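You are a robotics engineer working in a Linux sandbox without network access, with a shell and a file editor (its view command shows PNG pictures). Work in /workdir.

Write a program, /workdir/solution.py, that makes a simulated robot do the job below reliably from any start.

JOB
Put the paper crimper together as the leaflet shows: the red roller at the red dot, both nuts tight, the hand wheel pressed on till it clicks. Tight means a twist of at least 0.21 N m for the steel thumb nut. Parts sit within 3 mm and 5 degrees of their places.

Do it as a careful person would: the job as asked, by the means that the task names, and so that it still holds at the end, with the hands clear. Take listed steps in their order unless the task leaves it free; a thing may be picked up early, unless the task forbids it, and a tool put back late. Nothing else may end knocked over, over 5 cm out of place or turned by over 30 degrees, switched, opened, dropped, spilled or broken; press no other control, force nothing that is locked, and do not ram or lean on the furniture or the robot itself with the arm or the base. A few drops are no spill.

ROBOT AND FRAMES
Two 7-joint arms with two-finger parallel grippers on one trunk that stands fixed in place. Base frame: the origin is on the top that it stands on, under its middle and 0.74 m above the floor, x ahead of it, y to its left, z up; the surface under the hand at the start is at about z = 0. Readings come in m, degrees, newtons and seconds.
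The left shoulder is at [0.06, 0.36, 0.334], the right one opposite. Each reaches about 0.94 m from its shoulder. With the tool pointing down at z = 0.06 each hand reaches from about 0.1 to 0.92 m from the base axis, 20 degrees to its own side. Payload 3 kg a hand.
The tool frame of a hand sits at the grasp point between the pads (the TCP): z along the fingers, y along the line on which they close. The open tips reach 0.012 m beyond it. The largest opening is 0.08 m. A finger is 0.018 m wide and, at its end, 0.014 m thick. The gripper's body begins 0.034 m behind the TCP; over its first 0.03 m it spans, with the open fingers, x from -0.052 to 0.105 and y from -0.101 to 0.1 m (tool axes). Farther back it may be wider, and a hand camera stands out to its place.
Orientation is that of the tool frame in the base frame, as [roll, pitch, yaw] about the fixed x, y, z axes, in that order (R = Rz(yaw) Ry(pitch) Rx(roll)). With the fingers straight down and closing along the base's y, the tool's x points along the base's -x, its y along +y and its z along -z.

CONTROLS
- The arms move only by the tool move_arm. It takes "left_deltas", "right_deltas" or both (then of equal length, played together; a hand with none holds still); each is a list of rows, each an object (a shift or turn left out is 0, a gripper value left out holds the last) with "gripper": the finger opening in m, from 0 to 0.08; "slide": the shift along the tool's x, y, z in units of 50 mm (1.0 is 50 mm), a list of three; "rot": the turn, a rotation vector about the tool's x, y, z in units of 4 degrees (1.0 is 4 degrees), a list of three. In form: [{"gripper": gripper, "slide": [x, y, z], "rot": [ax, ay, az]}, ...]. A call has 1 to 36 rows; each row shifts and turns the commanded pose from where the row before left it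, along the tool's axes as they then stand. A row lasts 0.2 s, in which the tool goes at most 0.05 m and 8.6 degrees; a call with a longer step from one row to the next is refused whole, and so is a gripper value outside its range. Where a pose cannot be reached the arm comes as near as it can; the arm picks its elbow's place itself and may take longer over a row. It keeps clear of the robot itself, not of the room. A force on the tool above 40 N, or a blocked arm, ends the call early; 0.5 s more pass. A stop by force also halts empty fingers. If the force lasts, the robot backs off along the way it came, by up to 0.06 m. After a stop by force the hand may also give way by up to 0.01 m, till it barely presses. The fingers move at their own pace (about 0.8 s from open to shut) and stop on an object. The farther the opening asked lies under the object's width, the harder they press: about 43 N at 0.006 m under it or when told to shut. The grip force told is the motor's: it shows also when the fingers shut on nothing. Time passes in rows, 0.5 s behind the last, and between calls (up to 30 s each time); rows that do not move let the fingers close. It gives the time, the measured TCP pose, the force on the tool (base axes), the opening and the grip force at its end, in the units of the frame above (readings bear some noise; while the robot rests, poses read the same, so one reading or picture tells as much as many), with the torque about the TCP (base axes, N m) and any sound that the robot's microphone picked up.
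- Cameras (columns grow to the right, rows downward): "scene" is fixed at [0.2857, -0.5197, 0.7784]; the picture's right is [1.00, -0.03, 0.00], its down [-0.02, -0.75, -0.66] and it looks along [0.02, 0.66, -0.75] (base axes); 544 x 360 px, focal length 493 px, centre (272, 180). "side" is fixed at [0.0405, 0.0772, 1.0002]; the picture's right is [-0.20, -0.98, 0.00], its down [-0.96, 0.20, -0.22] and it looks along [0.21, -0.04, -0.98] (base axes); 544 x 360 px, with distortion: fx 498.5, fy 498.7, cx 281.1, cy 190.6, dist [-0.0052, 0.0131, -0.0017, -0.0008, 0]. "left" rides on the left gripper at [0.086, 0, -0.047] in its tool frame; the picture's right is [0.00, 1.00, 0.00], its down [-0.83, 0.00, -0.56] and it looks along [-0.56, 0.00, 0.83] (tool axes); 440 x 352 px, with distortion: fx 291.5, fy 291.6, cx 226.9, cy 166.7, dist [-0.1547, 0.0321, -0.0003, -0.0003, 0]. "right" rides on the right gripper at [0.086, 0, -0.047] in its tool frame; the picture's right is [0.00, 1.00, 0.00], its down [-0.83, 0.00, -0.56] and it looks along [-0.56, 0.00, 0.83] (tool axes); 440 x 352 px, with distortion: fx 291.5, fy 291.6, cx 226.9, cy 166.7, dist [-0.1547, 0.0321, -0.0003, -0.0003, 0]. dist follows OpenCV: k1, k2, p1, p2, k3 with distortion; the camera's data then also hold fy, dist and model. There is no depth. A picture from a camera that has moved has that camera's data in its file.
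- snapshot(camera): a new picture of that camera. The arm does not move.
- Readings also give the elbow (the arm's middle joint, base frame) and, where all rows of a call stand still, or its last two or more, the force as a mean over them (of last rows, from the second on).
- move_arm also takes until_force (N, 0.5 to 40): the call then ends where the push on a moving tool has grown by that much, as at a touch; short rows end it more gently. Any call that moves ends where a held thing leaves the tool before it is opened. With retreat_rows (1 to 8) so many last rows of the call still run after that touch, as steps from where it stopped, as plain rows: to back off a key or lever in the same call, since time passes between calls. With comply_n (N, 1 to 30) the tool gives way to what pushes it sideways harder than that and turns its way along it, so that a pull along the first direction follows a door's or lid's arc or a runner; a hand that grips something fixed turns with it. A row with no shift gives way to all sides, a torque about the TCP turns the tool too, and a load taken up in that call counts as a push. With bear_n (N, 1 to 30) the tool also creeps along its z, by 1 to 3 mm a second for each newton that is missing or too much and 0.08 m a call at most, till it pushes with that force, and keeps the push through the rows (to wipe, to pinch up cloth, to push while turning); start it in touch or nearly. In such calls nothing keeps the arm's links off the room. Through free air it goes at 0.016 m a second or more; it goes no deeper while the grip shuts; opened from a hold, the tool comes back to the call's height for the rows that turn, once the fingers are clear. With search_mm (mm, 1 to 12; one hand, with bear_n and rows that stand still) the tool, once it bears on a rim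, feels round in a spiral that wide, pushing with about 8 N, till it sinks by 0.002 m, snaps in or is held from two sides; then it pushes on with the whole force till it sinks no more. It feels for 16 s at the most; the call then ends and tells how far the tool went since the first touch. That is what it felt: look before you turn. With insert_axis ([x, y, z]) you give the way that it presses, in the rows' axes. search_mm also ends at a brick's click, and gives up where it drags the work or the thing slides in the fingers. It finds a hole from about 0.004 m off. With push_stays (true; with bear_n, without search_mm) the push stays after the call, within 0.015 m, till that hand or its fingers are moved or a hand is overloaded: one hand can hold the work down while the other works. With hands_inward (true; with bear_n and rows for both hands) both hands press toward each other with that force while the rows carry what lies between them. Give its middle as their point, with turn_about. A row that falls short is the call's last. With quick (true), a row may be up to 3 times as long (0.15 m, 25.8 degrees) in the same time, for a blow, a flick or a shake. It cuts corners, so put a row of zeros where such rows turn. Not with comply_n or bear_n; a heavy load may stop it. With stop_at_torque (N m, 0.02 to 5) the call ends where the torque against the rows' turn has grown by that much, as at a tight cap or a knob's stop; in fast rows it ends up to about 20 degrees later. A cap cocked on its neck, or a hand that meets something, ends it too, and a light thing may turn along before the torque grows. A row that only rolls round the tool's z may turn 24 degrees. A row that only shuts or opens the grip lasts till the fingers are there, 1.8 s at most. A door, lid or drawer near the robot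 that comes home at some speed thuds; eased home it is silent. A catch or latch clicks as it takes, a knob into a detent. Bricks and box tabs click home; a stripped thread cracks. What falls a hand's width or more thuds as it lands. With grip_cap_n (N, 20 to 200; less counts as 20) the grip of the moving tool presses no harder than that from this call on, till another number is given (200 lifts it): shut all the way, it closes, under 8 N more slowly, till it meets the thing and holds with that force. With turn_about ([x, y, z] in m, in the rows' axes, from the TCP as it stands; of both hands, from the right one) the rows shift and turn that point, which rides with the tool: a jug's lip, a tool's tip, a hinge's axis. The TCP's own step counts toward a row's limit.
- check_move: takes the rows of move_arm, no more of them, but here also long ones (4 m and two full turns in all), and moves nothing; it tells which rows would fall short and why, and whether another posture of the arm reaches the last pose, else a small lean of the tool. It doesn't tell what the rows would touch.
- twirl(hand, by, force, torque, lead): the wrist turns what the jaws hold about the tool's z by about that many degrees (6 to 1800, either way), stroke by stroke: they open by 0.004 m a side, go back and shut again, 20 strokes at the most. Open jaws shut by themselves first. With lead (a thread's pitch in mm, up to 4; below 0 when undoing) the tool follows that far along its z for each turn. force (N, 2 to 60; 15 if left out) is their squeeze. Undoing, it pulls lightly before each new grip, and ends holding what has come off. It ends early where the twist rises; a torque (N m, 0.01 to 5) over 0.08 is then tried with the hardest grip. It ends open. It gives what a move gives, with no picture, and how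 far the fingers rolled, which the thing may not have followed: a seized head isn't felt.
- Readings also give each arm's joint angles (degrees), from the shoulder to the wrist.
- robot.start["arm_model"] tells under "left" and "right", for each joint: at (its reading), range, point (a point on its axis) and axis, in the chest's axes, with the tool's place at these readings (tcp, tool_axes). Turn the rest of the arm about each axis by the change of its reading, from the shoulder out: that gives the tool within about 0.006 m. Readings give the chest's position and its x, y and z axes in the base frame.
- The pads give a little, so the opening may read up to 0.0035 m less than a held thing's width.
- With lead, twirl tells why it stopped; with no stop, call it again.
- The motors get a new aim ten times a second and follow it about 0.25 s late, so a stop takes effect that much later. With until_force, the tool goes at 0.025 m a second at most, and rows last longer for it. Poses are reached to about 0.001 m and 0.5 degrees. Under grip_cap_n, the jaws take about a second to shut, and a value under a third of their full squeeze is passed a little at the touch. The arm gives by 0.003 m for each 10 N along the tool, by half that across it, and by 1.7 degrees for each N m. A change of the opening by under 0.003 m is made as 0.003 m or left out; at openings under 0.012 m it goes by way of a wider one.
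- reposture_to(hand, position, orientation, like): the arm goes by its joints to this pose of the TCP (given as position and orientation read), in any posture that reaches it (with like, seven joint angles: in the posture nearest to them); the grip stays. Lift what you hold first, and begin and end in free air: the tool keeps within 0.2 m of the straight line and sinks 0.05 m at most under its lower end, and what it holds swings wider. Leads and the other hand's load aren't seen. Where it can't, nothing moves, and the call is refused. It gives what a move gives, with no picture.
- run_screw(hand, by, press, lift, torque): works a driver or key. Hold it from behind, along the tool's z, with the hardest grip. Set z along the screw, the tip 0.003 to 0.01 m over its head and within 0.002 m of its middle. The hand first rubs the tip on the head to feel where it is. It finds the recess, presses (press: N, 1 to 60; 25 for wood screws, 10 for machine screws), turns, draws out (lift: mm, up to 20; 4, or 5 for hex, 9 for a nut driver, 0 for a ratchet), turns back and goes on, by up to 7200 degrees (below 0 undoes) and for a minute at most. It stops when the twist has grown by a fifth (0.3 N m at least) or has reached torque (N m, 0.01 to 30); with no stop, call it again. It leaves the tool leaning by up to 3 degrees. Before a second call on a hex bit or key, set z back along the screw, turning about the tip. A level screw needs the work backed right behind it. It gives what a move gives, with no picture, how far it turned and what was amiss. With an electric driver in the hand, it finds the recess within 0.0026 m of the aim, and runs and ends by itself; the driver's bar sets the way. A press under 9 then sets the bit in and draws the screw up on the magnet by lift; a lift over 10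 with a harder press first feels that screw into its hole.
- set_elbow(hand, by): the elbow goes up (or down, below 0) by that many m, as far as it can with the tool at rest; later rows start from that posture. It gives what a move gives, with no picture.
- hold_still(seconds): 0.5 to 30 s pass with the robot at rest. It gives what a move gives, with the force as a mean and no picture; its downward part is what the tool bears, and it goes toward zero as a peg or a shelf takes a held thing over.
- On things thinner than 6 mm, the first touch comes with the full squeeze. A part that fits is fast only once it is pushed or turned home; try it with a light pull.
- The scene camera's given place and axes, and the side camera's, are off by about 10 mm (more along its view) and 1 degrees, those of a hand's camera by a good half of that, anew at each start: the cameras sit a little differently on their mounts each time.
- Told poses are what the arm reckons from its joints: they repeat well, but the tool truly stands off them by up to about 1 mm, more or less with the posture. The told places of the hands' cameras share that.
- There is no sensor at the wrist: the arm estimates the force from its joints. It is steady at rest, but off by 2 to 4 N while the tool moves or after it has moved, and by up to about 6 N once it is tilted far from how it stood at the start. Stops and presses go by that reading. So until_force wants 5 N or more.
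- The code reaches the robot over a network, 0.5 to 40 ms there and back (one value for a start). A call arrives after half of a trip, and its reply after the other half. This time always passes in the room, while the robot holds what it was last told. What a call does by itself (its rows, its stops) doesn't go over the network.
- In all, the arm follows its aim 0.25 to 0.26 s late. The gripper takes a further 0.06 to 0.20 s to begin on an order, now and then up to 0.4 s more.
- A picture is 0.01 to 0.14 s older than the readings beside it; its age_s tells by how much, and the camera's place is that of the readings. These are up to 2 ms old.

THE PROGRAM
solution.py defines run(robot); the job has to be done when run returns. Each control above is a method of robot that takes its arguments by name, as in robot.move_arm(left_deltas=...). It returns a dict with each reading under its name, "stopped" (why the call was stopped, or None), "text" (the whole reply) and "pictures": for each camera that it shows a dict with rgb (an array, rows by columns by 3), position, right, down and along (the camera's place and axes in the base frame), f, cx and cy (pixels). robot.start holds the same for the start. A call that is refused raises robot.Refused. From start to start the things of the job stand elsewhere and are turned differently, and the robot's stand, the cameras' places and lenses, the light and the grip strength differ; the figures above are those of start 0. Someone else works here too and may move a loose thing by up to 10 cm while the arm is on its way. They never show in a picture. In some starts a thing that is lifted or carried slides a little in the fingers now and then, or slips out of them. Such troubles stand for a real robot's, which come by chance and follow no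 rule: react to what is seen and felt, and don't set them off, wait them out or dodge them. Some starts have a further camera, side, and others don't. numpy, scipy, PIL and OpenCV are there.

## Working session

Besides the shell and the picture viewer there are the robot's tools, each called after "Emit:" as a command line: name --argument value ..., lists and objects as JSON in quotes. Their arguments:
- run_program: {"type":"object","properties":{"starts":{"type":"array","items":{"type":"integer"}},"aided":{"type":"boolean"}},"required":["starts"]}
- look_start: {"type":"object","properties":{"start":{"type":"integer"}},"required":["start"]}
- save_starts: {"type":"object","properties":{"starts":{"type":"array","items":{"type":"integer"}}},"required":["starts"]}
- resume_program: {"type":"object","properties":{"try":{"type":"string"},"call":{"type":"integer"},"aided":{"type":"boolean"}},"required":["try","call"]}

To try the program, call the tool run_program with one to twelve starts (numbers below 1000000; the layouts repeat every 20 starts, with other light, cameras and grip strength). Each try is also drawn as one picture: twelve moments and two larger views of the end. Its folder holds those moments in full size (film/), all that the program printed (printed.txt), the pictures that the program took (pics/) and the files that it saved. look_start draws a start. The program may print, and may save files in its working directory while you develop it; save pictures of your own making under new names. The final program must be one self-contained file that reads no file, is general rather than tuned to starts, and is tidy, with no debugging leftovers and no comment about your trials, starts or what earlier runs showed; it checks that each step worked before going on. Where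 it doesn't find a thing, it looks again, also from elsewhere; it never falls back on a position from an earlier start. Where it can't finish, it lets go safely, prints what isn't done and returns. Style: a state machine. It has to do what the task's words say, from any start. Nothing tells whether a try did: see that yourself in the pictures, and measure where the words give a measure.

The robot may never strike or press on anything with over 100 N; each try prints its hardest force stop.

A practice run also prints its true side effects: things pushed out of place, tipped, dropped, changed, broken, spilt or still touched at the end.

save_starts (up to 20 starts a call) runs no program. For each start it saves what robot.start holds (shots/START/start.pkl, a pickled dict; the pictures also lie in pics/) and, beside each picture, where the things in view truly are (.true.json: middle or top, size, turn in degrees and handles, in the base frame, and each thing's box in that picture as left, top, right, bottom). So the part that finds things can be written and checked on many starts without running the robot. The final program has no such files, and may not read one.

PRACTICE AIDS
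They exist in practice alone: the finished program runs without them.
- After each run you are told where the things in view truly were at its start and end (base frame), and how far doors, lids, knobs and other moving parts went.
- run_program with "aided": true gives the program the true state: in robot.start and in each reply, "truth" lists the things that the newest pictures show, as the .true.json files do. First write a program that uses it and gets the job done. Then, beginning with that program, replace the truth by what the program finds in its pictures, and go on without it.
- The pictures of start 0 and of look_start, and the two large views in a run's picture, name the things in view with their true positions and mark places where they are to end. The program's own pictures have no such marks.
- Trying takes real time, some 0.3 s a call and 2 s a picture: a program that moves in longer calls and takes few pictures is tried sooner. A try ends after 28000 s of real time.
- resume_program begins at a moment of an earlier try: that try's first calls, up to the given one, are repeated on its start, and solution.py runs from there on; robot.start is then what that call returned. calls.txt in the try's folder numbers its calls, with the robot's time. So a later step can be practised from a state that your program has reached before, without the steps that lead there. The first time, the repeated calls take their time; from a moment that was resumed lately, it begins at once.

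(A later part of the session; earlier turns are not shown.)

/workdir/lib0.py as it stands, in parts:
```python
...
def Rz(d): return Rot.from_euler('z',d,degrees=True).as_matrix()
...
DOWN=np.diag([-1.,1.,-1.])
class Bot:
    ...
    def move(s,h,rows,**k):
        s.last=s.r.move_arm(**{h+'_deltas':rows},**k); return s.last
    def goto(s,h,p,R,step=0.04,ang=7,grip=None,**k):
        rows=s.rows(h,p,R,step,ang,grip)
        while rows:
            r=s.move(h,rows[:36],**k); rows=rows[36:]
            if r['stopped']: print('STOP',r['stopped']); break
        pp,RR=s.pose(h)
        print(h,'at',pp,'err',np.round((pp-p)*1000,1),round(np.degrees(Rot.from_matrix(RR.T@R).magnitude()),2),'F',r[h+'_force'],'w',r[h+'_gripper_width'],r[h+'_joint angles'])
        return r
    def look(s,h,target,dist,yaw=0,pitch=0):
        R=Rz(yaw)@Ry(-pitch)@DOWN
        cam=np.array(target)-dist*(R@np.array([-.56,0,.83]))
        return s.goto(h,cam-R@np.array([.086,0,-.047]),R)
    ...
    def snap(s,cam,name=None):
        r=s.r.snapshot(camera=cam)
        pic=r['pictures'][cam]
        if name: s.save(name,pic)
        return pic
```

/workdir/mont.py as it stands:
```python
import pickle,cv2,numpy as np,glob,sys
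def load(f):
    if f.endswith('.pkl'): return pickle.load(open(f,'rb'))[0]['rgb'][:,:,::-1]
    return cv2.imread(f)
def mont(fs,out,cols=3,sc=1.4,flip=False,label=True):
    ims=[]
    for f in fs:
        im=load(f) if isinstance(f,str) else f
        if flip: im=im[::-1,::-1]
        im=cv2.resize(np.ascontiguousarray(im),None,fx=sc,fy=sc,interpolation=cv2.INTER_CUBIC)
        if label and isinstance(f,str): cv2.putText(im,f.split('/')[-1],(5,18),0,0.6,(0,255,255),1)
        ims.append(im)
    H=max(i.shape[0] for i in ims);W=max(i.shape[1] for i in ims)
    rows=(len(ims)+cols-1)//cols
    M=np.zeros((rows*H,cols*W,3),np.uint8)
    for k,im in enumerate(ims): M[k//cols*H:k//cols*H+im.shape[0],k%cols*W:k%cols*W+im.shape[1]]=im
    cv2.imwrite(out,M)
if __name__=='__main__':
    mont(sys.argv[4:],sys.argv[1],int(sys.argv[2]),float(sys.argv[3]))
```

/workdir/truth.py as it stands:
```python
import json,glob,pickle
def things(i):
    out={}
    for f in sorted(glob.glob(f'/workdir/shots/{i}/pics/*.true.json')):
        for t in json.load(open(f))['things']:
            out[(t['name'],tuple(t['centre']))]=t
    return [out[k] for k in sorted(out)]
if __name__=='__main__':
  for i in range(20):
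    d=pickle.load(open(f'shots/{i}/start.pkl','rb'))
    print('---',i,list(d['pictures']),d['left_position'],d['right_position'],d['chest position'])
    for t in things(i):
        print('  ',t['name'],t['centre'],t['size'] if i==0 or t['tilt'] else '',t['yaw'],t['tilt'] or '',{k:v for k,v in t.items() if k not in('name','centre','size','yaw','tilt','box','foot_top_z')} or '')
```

View /workdir/v/m.png

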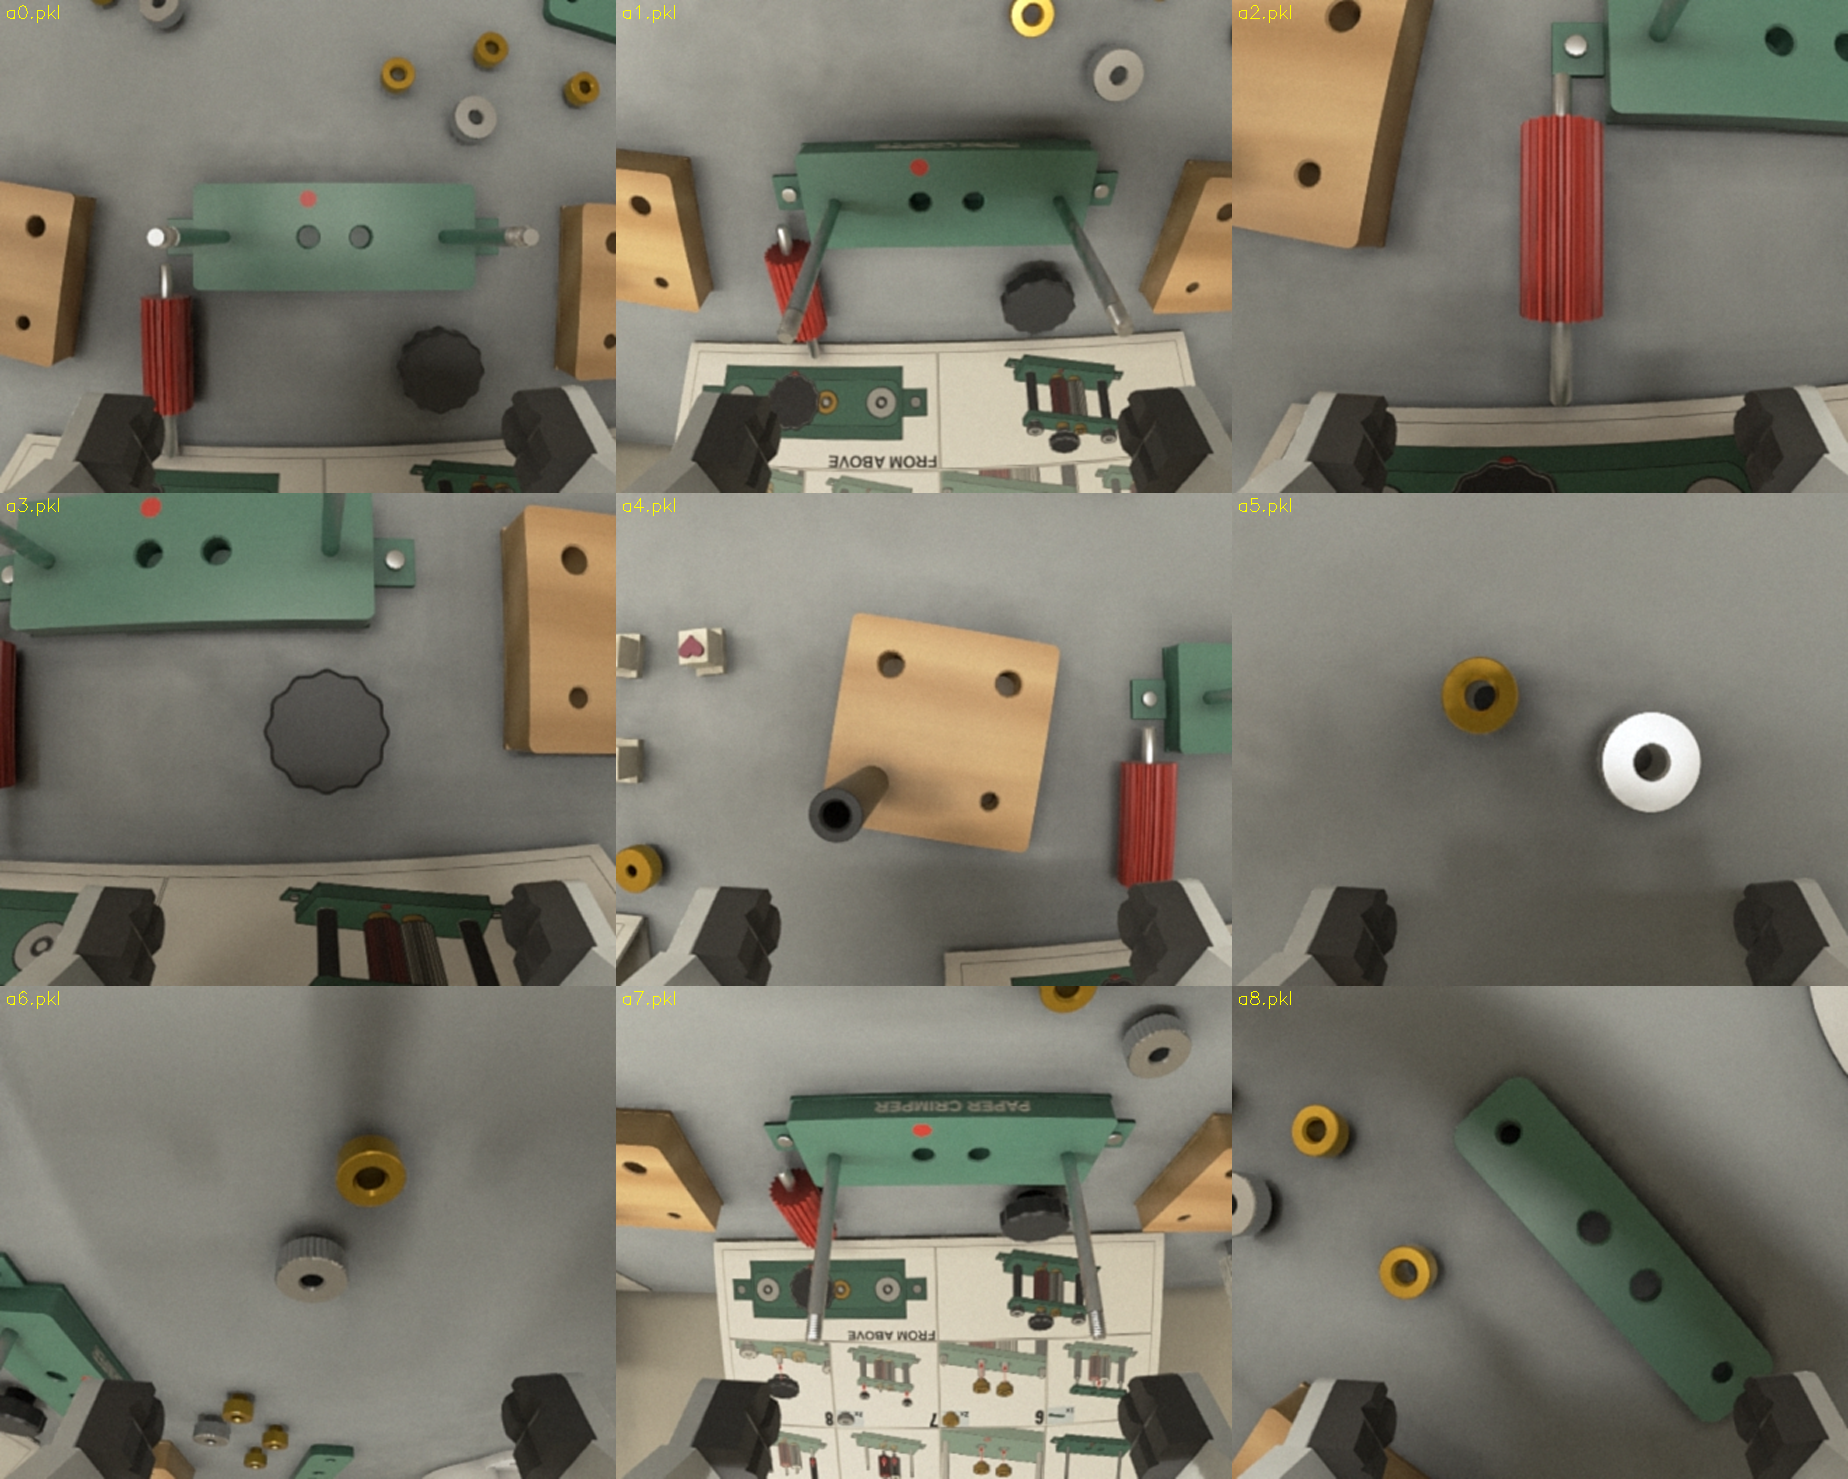

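```bash
cd /workdir; cat > cam.py <<'E'
import numpy as np, cv2, pickle
class Cam:
    def __init__(s,pic):
        s.rgb=pic['rgb']; s.p=np.array(pic['position'],float)
        R=np.array([pic['right'],pic['down'],pic['along']],float)
        u,_,v=np.linalg.svd(R); s.R=u@v
        s.fx=pic['f']; s.fy=pic.get('fy',pic['f']); s.cx=pic['cx']; s.cy=pic['cy']
        s.d=np.array(pic.get('dist',[0]*5),float)
        s.K=np.array([[s.fx,0,s.cx],[0,s.fy,s.cy],[0,0,1]])
    def proj(s,P):
        q=(np.asarray(P,float)-s.p)@s.R.T
        x=q[...,0]/q[...,2];y=q[...,1]/q[...,2];r=x*x+y*y
        k1,k2,p1,p2,k3=s.d
        g=1+r*(k1+r*(k2+r*k3))
        return np.stack([s.cx+s.fx*(x*g+2*p1*x*y+p2*(r+2*x*x)),s.cy+s.fy*(y*g+p1*(r+2*y*y)+2*p2*x*y)],-1)
    def ray(s,uv):
        uv=np.asarray(uv,float); 
        n=cv2.undistortPointsIter(uv.reshape(-1,1,2),s.K,s.d,None,None,(3,30,1e-9)).reshape(uv.shape)
        d=np.concatenate([n,np.ones(n.shape[:-1]+(1,))],-1)@s.R
        return d/np.linalg.norm(d,axis=-1,keepdims=True)
    def onz(s,uv,z):
        d=s.ray(uv); return s.p+d*((z-s.p[2])/d[...,2:])
    def rect(s,o,ex,ey,w,h,res):
        a=(np.arange(int(w/res))+.5)*res-w/2; b=(np.arange(int(h/res))+.5)*res-h/2
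        P=np.array(o)+a[None,:,None]*np.array(ex)+b[:,None,None]*np.array(ey)
        uv=s.proj(P).astype(np.float32)
        return cv2.remap(s.rgb,uv[...,0],uv[...,1],cv2.INTER_CUBIC)
def L(f): return Cam(pickle.load(open(f,'rb'))[0])
def grid(im,res,step=0.01):
    im=np.ascontiguousarray(im[:,:,::-1]); H,W=im.shape[:2]; o=im.copy()
    n=int(round(step/res))
    for x in range(W//2%n,W,n): cv2.line(o,(x,0),(x,H),(255,255,0),1)
    for y in range(H//2%n,H,n): cv2.line(o,(0,y),(W,y),(255,255,0),1)
    cv2.drawMarker(o,(W//2,H//2),(0,0,255),0,12,1)
    return cv2.addWeighted(im,.75,o,.25,0)
E
python3 -c "
from cam import *
from mont import mont
d='runs/005_start7/'
r=0.0001
a=grid(L(d+'a0.pkl').rect([.41,.07,.018],[0,1,0],[1,0,0],.18,.07,r),r)
b=grid(L(d+'a2.pkl').rect([.487,-.028,.015],[1,0,0],[0,-1,0],.18,.04,r),r)
y=np.radians(-102)
c=grid(L(d+'a8.pkl').rect([.255,.306,.01],[np.cos(y),np.sin(y),0],[np.sin(y),-np.cos(y),0],.18,.05,r),r)
cv2.imwrite('v/m.png',np.vstack([a,b,c]))
"
```

```text
(no output)
```

View /workdir/v/m.png

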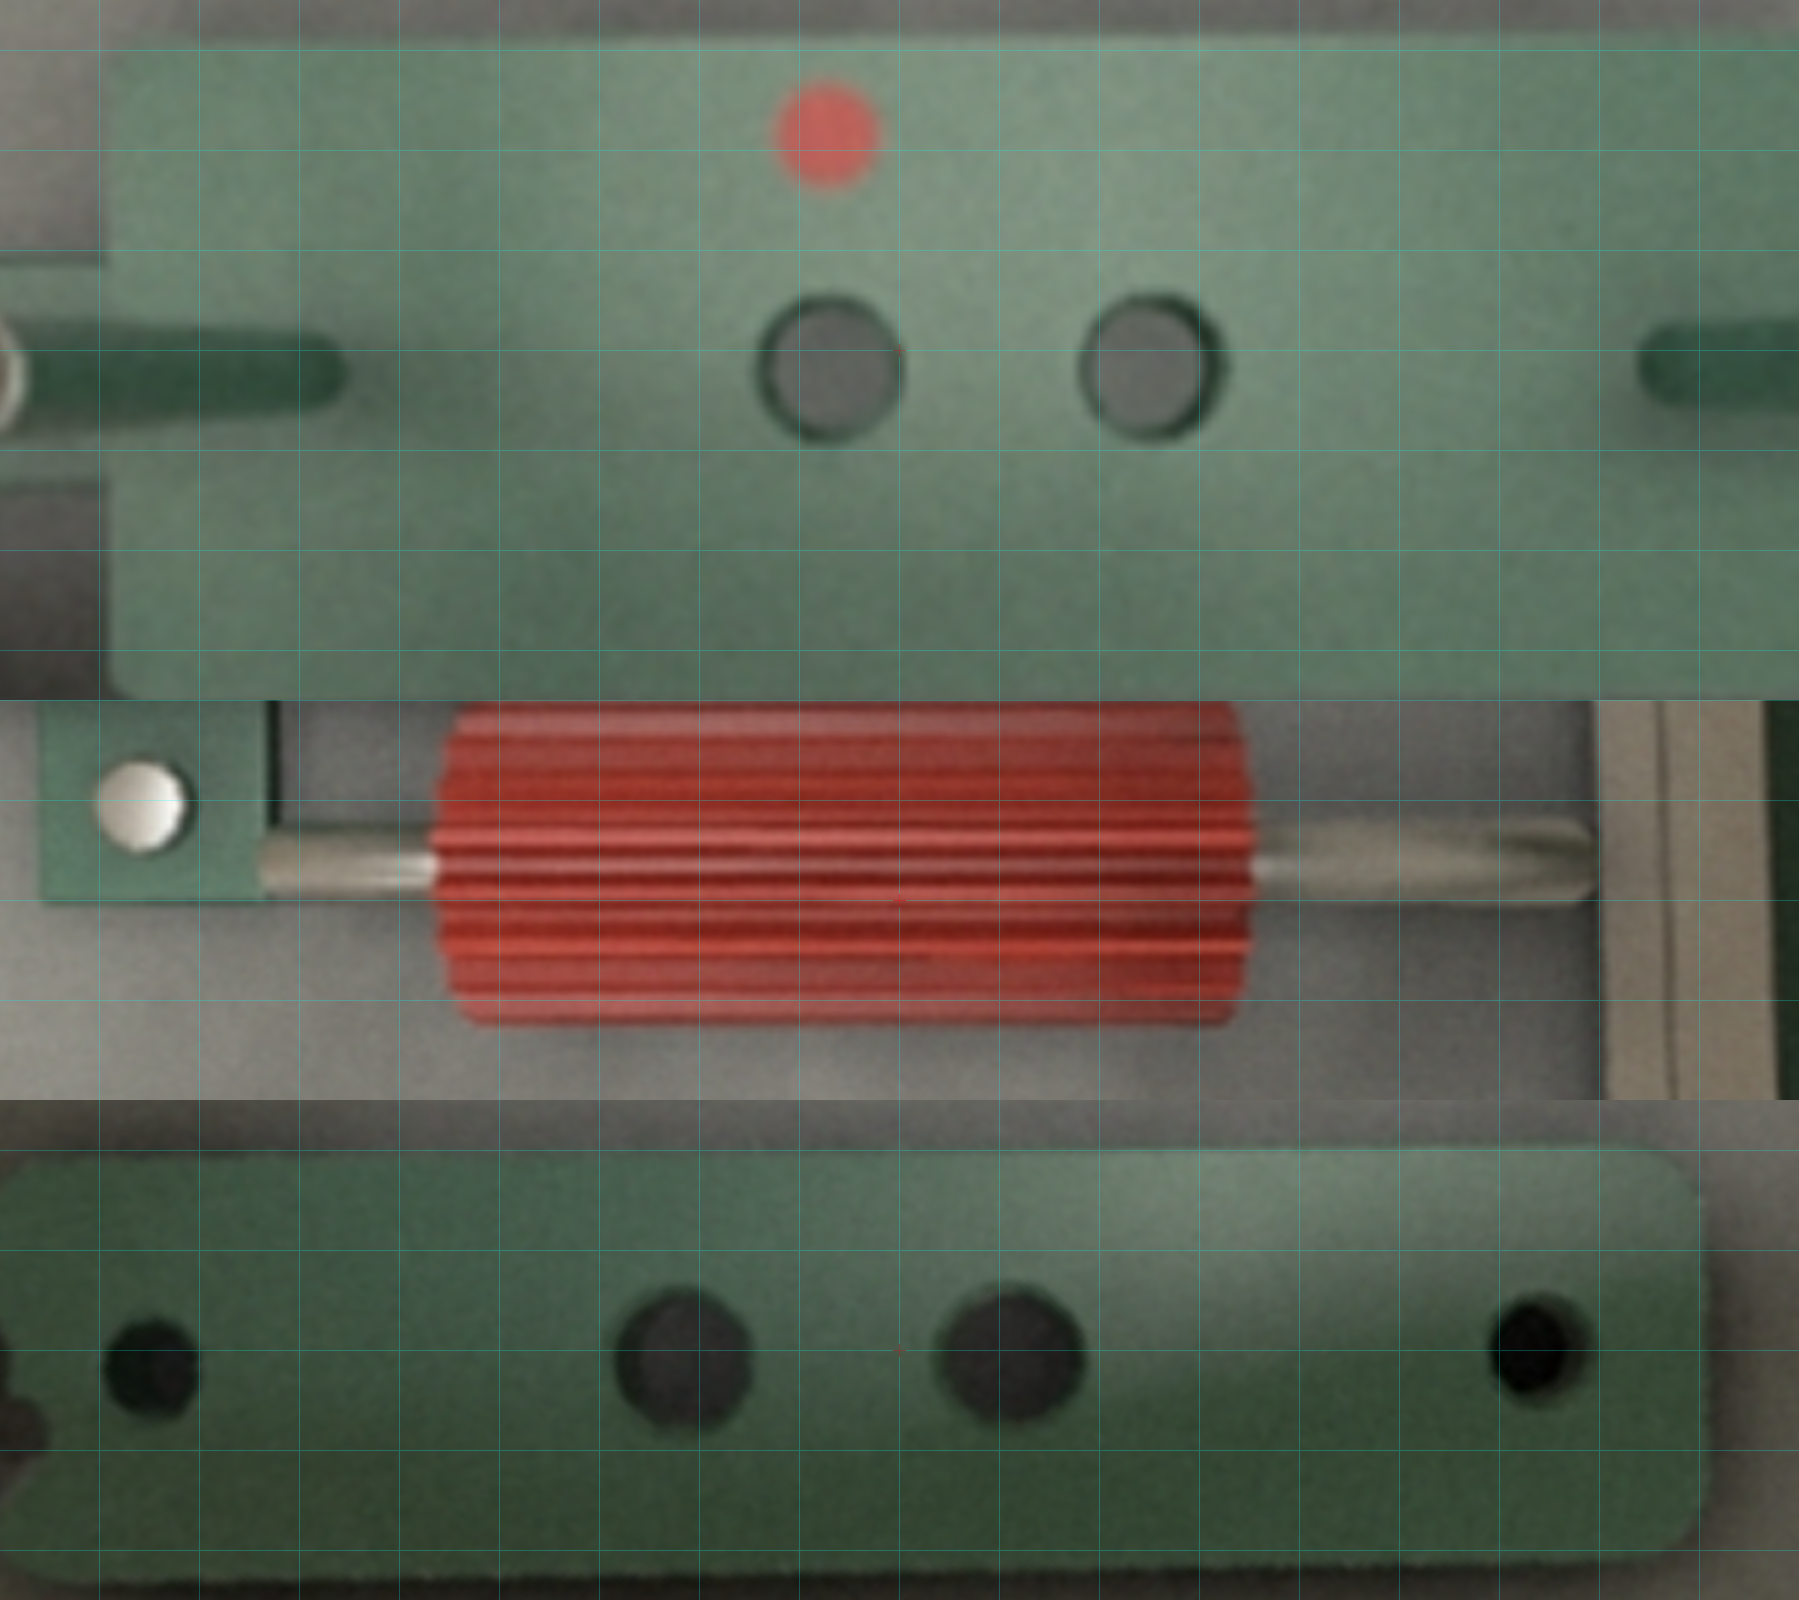

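```bash
cd /workdir
cat lib0.py > solution.py; cat >> solution.py <<'E'
def run(robot):
    b=Bot(robot)
    b.goto('left',[0.3,0.40,0.36],DOWN)
    b.goto('right',[0.36,-0.15,0.36],DOWN)
    b.goto('right',[0.36,-0.08,0.30],DOWN)
    b.goto('left',[0.36,0.25,0.36],Rz(-90)@DOWN)
    b.look('left',[0.36,-0.08,0.33],0.27,-90,56)
    for k,yaw in enumerate((0,90,45,-90)):
        b.goto('right',[0.36,-0.08,0.30],Rz(yaw)@DOWN)
        b.snap('left',f'h{k}')
    b.goto('right',[0.36,-0.08,0.30],Rz(90)@DOWN)
    b.look('left',[0.36,-0.08,0.31],0.16,-90,56)
    b.goto('right',[0.36,-0.08,0.30],Rz(90)@DOWN,grip=0.02)
    b.move('right',[{'gripper':0.02}])
    b.snap('left','h4')
    b.snap('right','h5')
E
```

```text
(no output)
```

Emit:
run_program --starts '[12]'

```text
start 12: the program ran to its end; ended at 29 s after 19 calls; force stops 0; side effects: none; picture: runs/006_start12/film.png
truly, at the start (base frame, m): brass bush middle [0.36, 0.277, 0.008], turned 10.0 degrees; brass bush middle [0.283, 0.295, 0.008], turned -128.0 degrees; spacer sleeve middle [0.481, 0.358, 0.066], turned -81.0 degrees; idle roller middle [0.314, 0.119, 0.055], turned -112.0 degrees; brass bush middle [0.387, -0.202, 0.009], turned 3.0 degrees; brass bush middle [0.31, -0.108, 0.008], turned -100.0 degrees; spacer sleeve middle [0.486, -0.196, 0.066], turned -81.0 degrees; drive roller middle [0.496, -0.049, 0.062], turned -118.0 degrees; bearing plate middle [0.198, 0.031, 0.005], turned -103.0 degrees; steel thumb nut middle [0.317, 0.172, 0.009], turned -74.0 degrees; steel thumb nut middle [0.323, -0.178, 0.009], turned 8.0 degrees; hand wheel middle [0.484, 0.158, 0.014], turned -157.0 degrees; paper crimper leaflet middle [0.645, -0.001, 0.133], turned -89.0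 degrees; parts block middle [0.455, 0.322, 0.022], turned -81.0 degrees; parts block middle [0.451, -0.171, 0.022], turned -81.0 degrees; brass thumb nut middle [0.508, -0.33, 0.009], turned 90.0 degrees
truly, at the end (base frame, m): brass bush middle [0.36, 0.277, 0.008], turned 10.0 degrees; brass bush middle [0.283, 0.295, 0.008], turned -128.0 degrees; spacer sleeve middle [0.481, 0.358, 0.066], turned -81.0 degrees; idle roller middle [0.314, 0.119, 0.055], turned -112.0 degrees; brass bush middle [0.387, -0.202, 0.009], turned 3.0 degrees; brass bush middle [0.31, -0.108, 0.008], turned -100.0 degrees; spacer sleeve middle [0.486, -0.196, 0.066], turned -81.0 degrees; drive roller middle [0.496, -0.049, 0.062], turned -118.0 degrees; bearing plate middle [0.198, 0.031, 0.005], turned -103.0 degrees; steel thumb nut middle [0.317, 0.172, 0.009], turned -74.0 degrees; steel thumb nut middle [0.323, -0.178, 0.009], turned 8.0 degrees; hand wheel middle [0.484, 0.158, 0.014], turned -157.0 degrees; parts block middle [0.451, -0.171, 0.022], turned -81.0 degrees; heart tile middle [0.378, -0.283, 0.013], turned -86.0 degrees; paper crimper leaflet middle [0.645, -0.001, 0.133], turned -89.0 degrees; parts block middle [0.455, 0.322, 0.022], turned -81.0 degrees
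left at [0.3    0.3994 0.3594] err [ 0.  -0.6 -0.6] 0.42 F [-0.2, 0.0, 0.2] w 0.08 [-3.4, -61.7, -4.9, 162.3, -4.1, 79.1, -4.9]
right at [ 0.3594 -0.1503  0.3599] err [-0.6 -0.3 -0.1] 0.22 F [0.3, -0.8, -0.3] w 0.08 [22.2, -34.7, 11.4, 147.1, 6.9, 67.1, 28.9]
right at [ 0.3594 -0.0791  0.3002] err [-0.6  0.9  0.2] 0.24 F [1.3, -0.2, 1.3] w 0.08 [23.9, -22.7, 18.7, 146.1, 8.5, 56.0, 36.5]
STOP stopped in row 10 (left hand): the arm was blocked; the commanded pose is now the measured one
left at [0.3349 0.3112 0.3599] err [-25.1  61.2  -0.1] 36.9 F [-1.3, 0.5, -0.1] w 0.08 [15.3, -52.5, -4.2, 158.1, -3.7, 74.6, -39.4]
STOP stopped in row 3 (left hand): the arm was blocked (forearm on something outside); the commanded pose is now the measured one
left at [0.3382 0.2887 0.3625] err [-21.8 185.4 -12.5] 59.49 F [-0.7, 1.2, -0.4] w 0.08 [15.6, -53.1, -3.5, 158.9, 2.0, 71.3, -44.1]
right at [ 0.3594 -0.0795  0.3002] err [-0.6  0.5  0.2] 0.0 F [0.7, -0.1, 1.3] w 0.08 [23.9, -22.9, 18.6, 146.3, 8.6, 55.8, 36.3]
right at [ 0.3602 -0.0801  0.3   ] err [ 0.2 -0.1  0. ] 0.32 F [-1.1, 0.2, 0.3] w 0.08 [37.8, -21.6, 5.0, 146.3, 2.3, 55.4, -49.2]
right at [ 0.3606 -0.0805  0.3004] err [ 0.6 -0.5  0.4] 0.51 F [-0.1, 1.2, -0.3] w 0.08 [30.4, -22.1, 12.1, 146.3, 5.6, 55.5, -6.1]
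right at [ 0.3606 -0.0805  0.3001] err [ 0.6 -0.5  0.1] 0.32 F [-1.5, 1.4, -0.2] w 0.08 [7.5, -26.2, 34.1, 146.0, 16.9, 57.0, 119.3]
right at [ 0.3607 -0.0803  0.3004] err [ 0.7 -0.3  0.4] 0.3 F [-0.5, 1.5, 0.1] w 0.08 [36.9, -21.7, 5.8, 146.3, 2.6, 55.3, -49.5]
STOP stopped in row 3 (left hand): the arm was blocked (forearm on something outside); the commanded pose is now the measured one
left at [0.3409 0.2527 0.3612] err [-19.1 259.6   6.2] 52.39 F [0.0, 1.2, -1.0] w 0.08 [16.9, -52.6, -1.3, 160.0, 9.6, 66.7, -48.0]
right at [ 0.3602 -0.0793  0.2999] err [ 0.2  0.7 -0.1] 0.1 F [-0.8, -0.1, -0.2] w 0.0199 [36.9, -21.7, 6.0, 146.3, 2.7, 55.3, -49.2]
```

View /workdir/runs/006_start12/film.png

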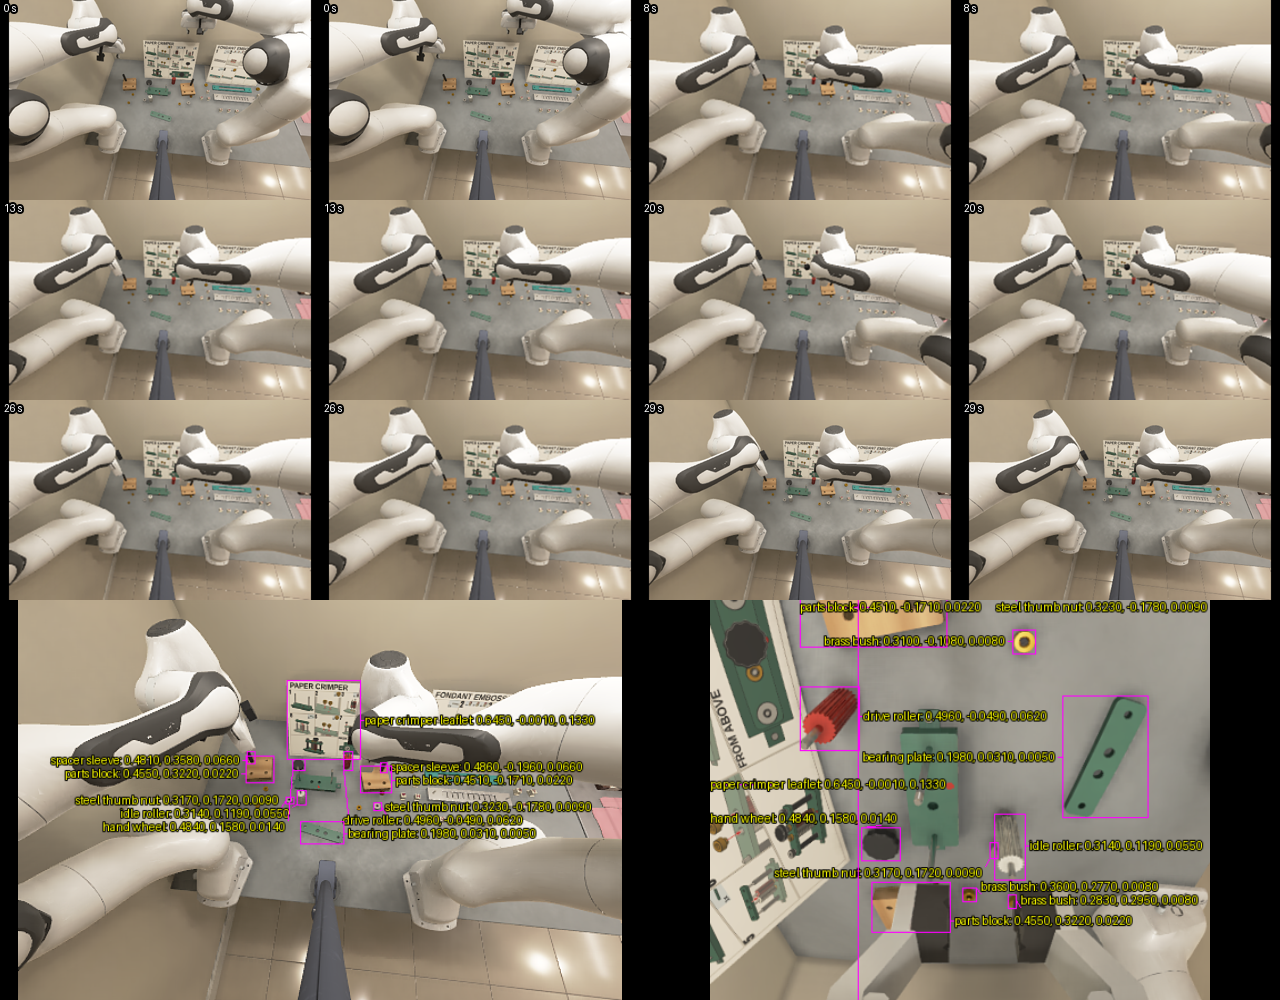

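```bash
cd /workdir; python3 -c "
from cam import *
from mont import mont
ims=[]
for i in range(20):
    d=pickle.load(open(f'shots/{i}/start.pkl','rb'))
    c=Cam(d['pictures']['scene'])
    im=c.rect([0.35,0.2,0],[0,-1,0],[-1,0,0],1.2,1.2,0.0033333)
    im=grid(im,0.0033333,0.1)
    cv2.putText(im,str(i),(5,20),0,0.7,(0,255,255),2)
    ims.append(im)
mont(ims,'v/m.png',5,1.0)
"
```

```text
(no output)
```

View /workdir/v/m.png

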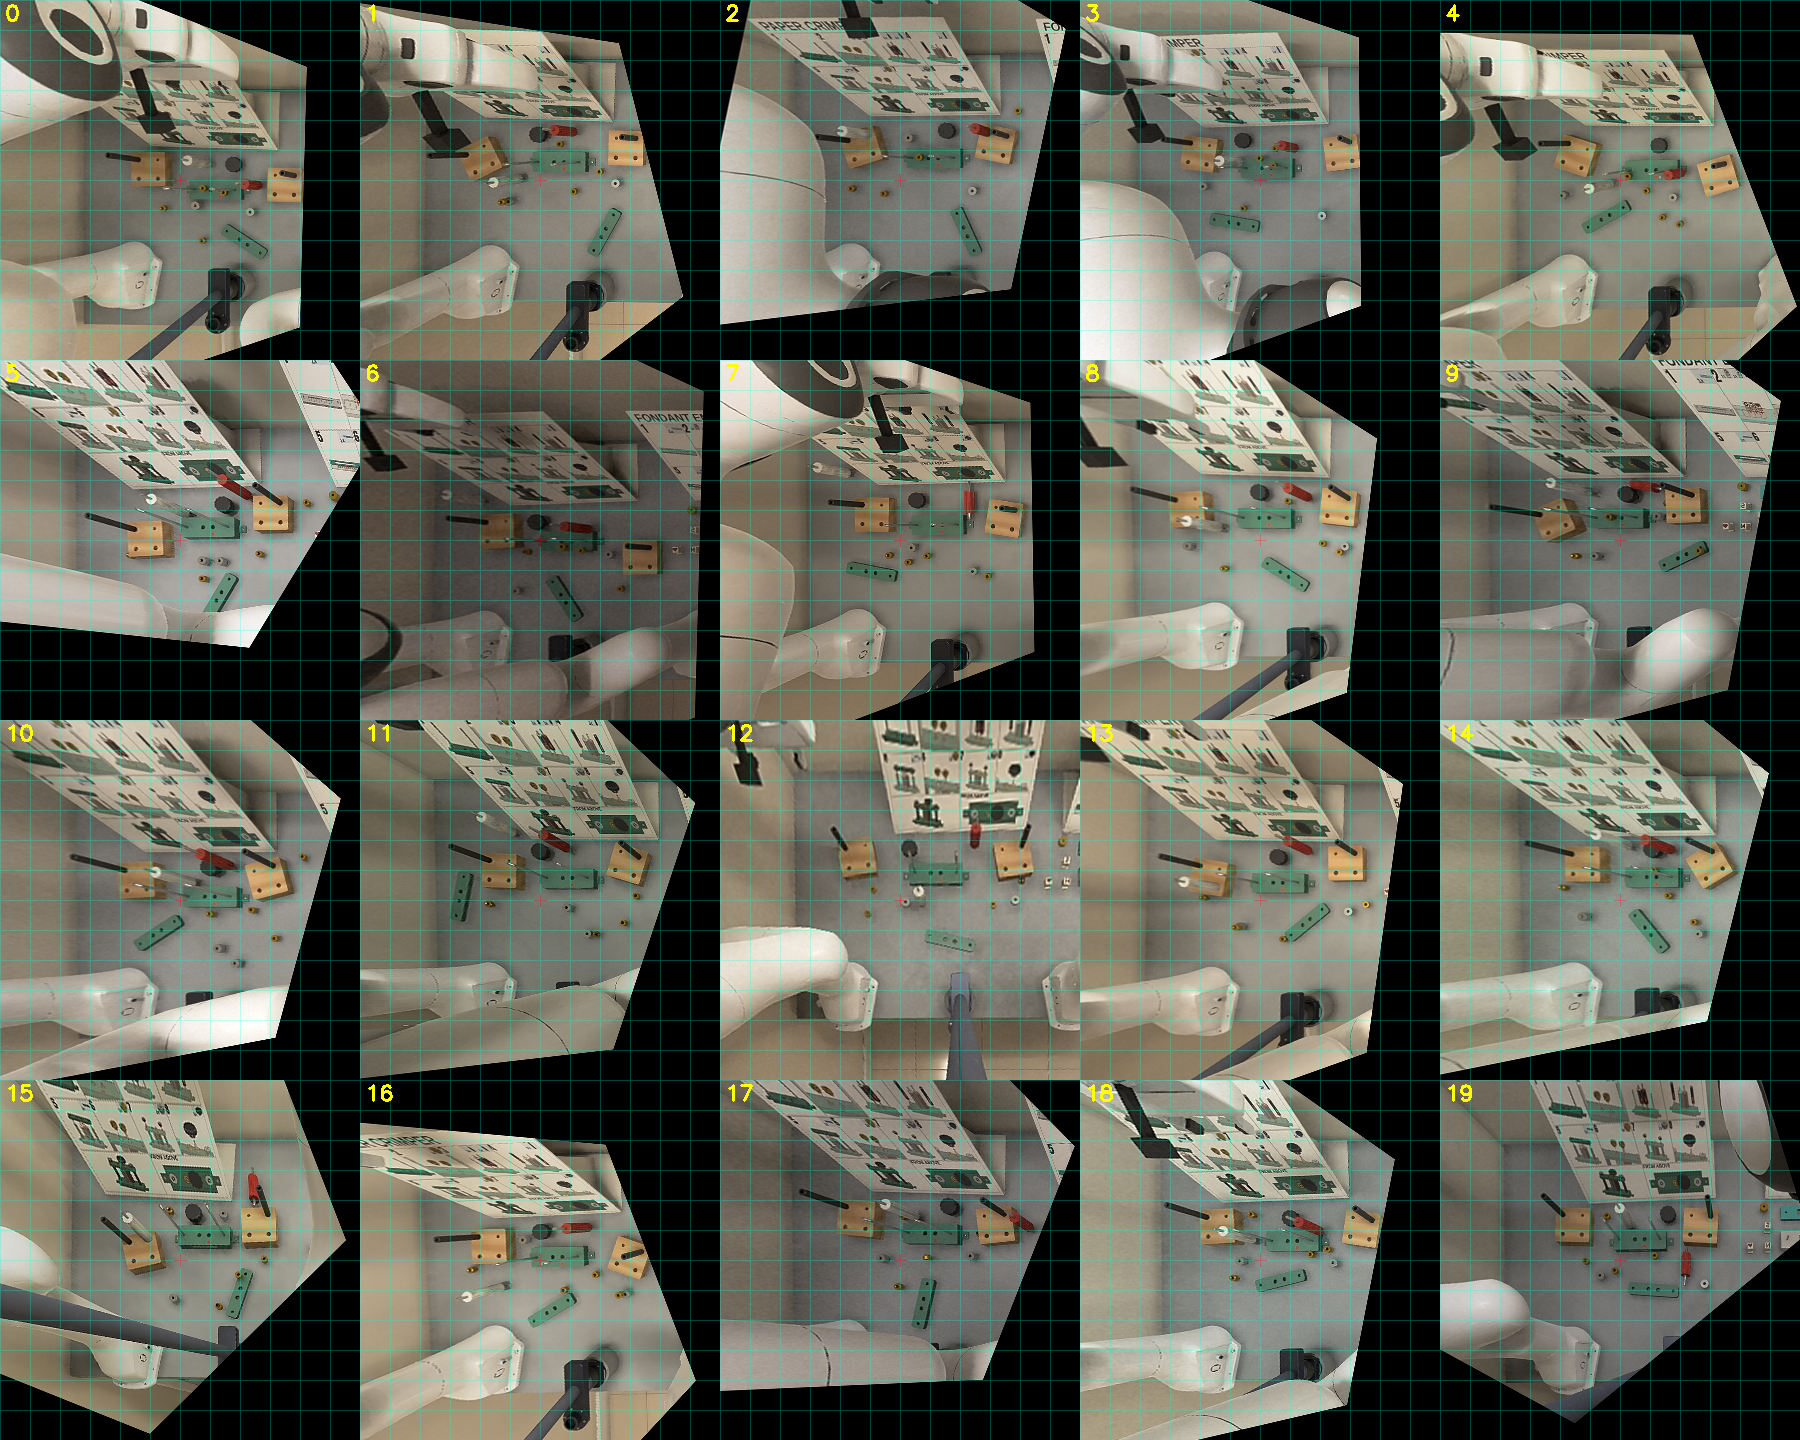

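```bash
cd /workdir
cat lib0.py > solution.py; cat >> solution.py <<'E'
def run(robot):
    b=Bot(robot)
    b.goto('right',[0.40,-0.25,0.38],DOWN)
    b.goto('left',[0.42,0.25,0.33],DOWN)
    b.goto('right',[0.42,-0.15,0.36],Rz(90)@DOWN)
    b.look('right',[0.42,0.25,0.45],0.36,90,56)
    b.snap('right','h0')
    b.goto('left',[0.42,0.25,0.33],Rz(90)@DOWN)
    b.snap('right','h1')
    b.look('right',[0.42,0.25,0.37],0.22,90,56)
    b.snap('right','h2')
    b.goto('left',[0.42,0.25,0.33],Rz(90)@DOWN,grip=0.02)
    b.move('left',[{'gripper':0.02}])
    b.snap('right','h3')
    b.snap('left','h5')
    b.look('right',[0.42,0.25,0.37],0.26,90,56)
    b.goto('left',[0.42,0.25,0.33],DOWN)
    b.snap('right','h4')
    r=robot.check_move(right_deltas=[{'slide':[0,0,1]},{'slide':[0,8,0]},{'slide':[12,0,0]}]); print(r)
    t=b.last['t']
    r=robot.reposture_to(hand='right',position=[0.35,-0.1,0.25],orientation=[180,0,180],like=[40,-20,0,150,0,50,40]); print(r['text'], t)
E
```

```text
(no output)
```

Emit:
run_program --starts '[8]'

```text
start 8: the program ran to its end; ended at 24 s after 18 calls; force stops 0; side effects: none; picture: runs/007_start8/film.png
truly, at the start (base frame, m): brass bush middle [0.244, 0.315, 0.008], turned -178.0 degrees; brass bush middle [0.464, 0.102, 0.008], turned 26.0 degrees; spacer sleeve middle [0.461, 0.447, 0.066], turned -86.0 degrees; idle roller middle [0.377, 0.322, 0.055], turned -77.0 degrees; brass bush middle [0.299, -0.063, 0.008], turned -12.0 degrees; brass bush middle [0.327, -0.009, 0.008], turned 12.0 degrees; spacer sleeve middle [0.468, -0.103, 0.066], turned -96.0 degrees; drive roller middle [0.473, 0.032, 0.062], turned 44.0 degrees; bearing plate middle [0.226, 0.12, 0.005], turned -122.0 degrees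; steel thumb nut middle [0.317, 0.428, 0.009], turned -171.0 degrees; steel thumb nut middle [0.317, -0.083, 0.009], turned 19.0 degrees; hand wheel middle [0.488, 0.187, 0.014], turned -79.0 degrees; paper crimper leaflet middle [0.645, 0.179, 0.133], turned -92.0 degrees; parts block middle [0.44, -0.068, 0.022], turned -96.0 degrees; parts block middle [0.432, 0.414, 0.022], turned -86.0 degrees; heart tile middle [0.378, -0.183, 0.013], turned -86.0 degrees
truly, at the end (base frame, m): brass bush middle [0.244, 0.315, 0.008], turned -178.0 degrees; brass bush middle [0.464, 0.102, 0.008], turned 26.0 degrees; spacer sleeve middle [0.461, 0.447, 0.066], turned -86.0 degrees; idle roller middle [0.377, 0.322, 0.055], turned -77.0 degrees; brass bush middle [0.299, -0.063, 0.008], turned -12.0 degrees; brass bush middle [0.327, -0.009, 0.008], turned 12.0 degrees; spacer sleeve middle [0.468, -0.103, 0.066], turned -96.0 degrees; drive roller middle [0.473, 0.032, 0.062], turned 44.0 degrees; bearing plate middle [0.226, 0.12, 0.005], turned -122.0 degrees; steel thumb nut middle [0.317, 0.428, 0.009], turned -171.0 degrees; steel thumb nut middle [0.317, -0.083, 0.009], turned 19.0 degrees; hand wheel middle [0.488, 0.187, 0.014], turned -79.0 degrees; heart tile middle [0.378, -0.183, 0.013], turned -86.0 degrees; parts block middle [0.44, -0.068, 0.022], turned -96.0 degrees; letter n tile middle [0.378, -0.24, 0.013], turned -93.0 degrees; letter s tile middle [0.443, -0.24, 0.013], turned -93.0 degrees
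right at [ 0.3997 -0.2509  0.3802] err [-0.3 -0.9  0.2] 0.25 F [0.8, 0.7, 0.0] w 0.0801 [27.5, -36.8, -8.3, 145.9, -5.1, 70.6, 22.4]
left at [0.4199 0.2494 0.3301] err [-0.1 -0.6  0.1] 0.25 F [0.8, 1.4, -1.3] w 0.0801 [-9.0, -33.2, 24.2, 148.6, 14.4, 63.0, 5.1]
right at [ 0.4199 -0.1493  0.359 ] err [-0.1  0.7 -1. ] 0.22 F [0.0, -0.4, 0.1] w 0.0801 [50.6, -25.5, -18.3, 139.4, -8.8, 65.0, -52.4]
right at [ 0.4212 -0.0232  0.4958] err [1.2 0.2 0.8] 0.35 F [-1.4, -0.2, -1.1] w 0.0801 [74.1, -35.0, -34.3, 138.3, 36.5, 38.9, -73.8]
left at [0.4197 0.249  0.3298] err [-0.3 -1.  -0.2] 0.3 F [-1.2, 0.7, 0.3] w 0.0801 [-27.0, -39.5, 39.9, 147.5, 26.1, 67.3, 85.1]
right at [0.4205 0.1176 0.4147] err [ 0.5  0.8 -0.3] 0.4 F [-1.7, -0.2, 0.7] w 0.0801 [95.7, -11.3, -43.9, 128.8, 65.4, 27.9, -92.4]
left at [0.42   0.2497 0.3299] err [ 0.  -0.3 -0.1] 0.49 F [-1.0, 0.4, -1.0] w 0.0202 [-26.9, -39.7, 39.7, 147.8, 26.5, 66.9, 85.0]
right at [0.419  0.0769 0.4148] err [-1.   0.2 -0.2] 0.35 F [-0.9, 1.2, -0.5] w 0.0801 [94.0, -19.1, -44.3, 134.6, 57.5, 26.5, -89.1]
left at [0.42   0.25   0.3297] err [ 0.   0.  -0.3] 0.32 F [0.6, 0.8, 0.2] w 0.0202 [-8.1, -32.9, 23.2, 148.6, 13.9, 62.8, 5.0]
{'stopped': None, 'text': "right hand would fall short: row 2, 3 (row 2: the arm would meet the robot's body; short by 0.026 m and 0.0 degrees; no clear posture reaches the last pose from here; it does with the tool turned by [21.0, -12.0, -18.0] degrees about the base axes)", 'right hand would fall short': "row 2, 3 (row 2: the arm would meet the robot's body; short by 0.026 m and 0.0 degrees; no clear posture reaches the last pose from here; it does with the tool turned by [21.0, -12.0, -18.0] degrees about the base axes)", 'pictures': {}}
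t: 24.3
left_position: [0.42, 0.25, 0.3298]
left_orientation: [-180.0, 0.1, -180.0]
left_force: [0.5, 1.1, 0.1]
left_moment: [-0.18, -0.06, 0.04]
left_gripper_width: 0.0202
left_finger_force: 0.1
left_joint angles: [-8.1, -32.9, 23.2, 148.6, 13.9, 62.8, 5.2]
left_elbow: [-0.043, 0.3118, 0.6401]
right_position: [0.3499, -0.1001, 0.2501]
right_orientation: [179.9, 0.0, 179.7]
right_force: [-0.3, 0.2, -0.3]
right_moment: [0.15, -0.01, -0.02]
right_gripper_width: 0.0801
right_finger_force: 0.1
right_joint angles: [41.2, -20.9, 0.7, 153.9, 0.4, 46.9, 41.8]
right_elbow: [0.0321, -0.3831, 0.659]
chest position: [-0.0001, -0.0, 0.334]
chest axes: [[1.0, 0.0, 0.0], [0.0, 1.0, 0.0], [0.0, 0.0, 1.0]] 20.4
```

```bash
cd /workdir; python3 -c "
from cam import *
from mont import mont
d='runs/007_start8/'
ims=[]
for n,w,res in (('h0',.42,0.0007),('h1',.42,0.0007),('h2',.24,0.0004),('h3',.12,0.0002),('h4',.24,0.0004)):
    c=L(d+n+'.pkl')
    zc={.42:0.48,.24:0.40,.12:0.35}[w]
    ims.append(grid(c.rect([0.42,0.25,zc],[1,0,0],[0,0,-1],w,w,res),res,0.014 if w==.42 else 0.01) if w!=.42 else grid(c.rect([0.42,0.25,zc],[1,0,0],[0,0,-1],w,w,res),res,0.049))
ims.append(cv2.resize(L(d+'h5.pkl').rgb[:,:,::-1],None,fx=1.36,fy=1.36))
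mont(ims,'v/m.png',3,1.0)
"
```

```text
(no output)
```

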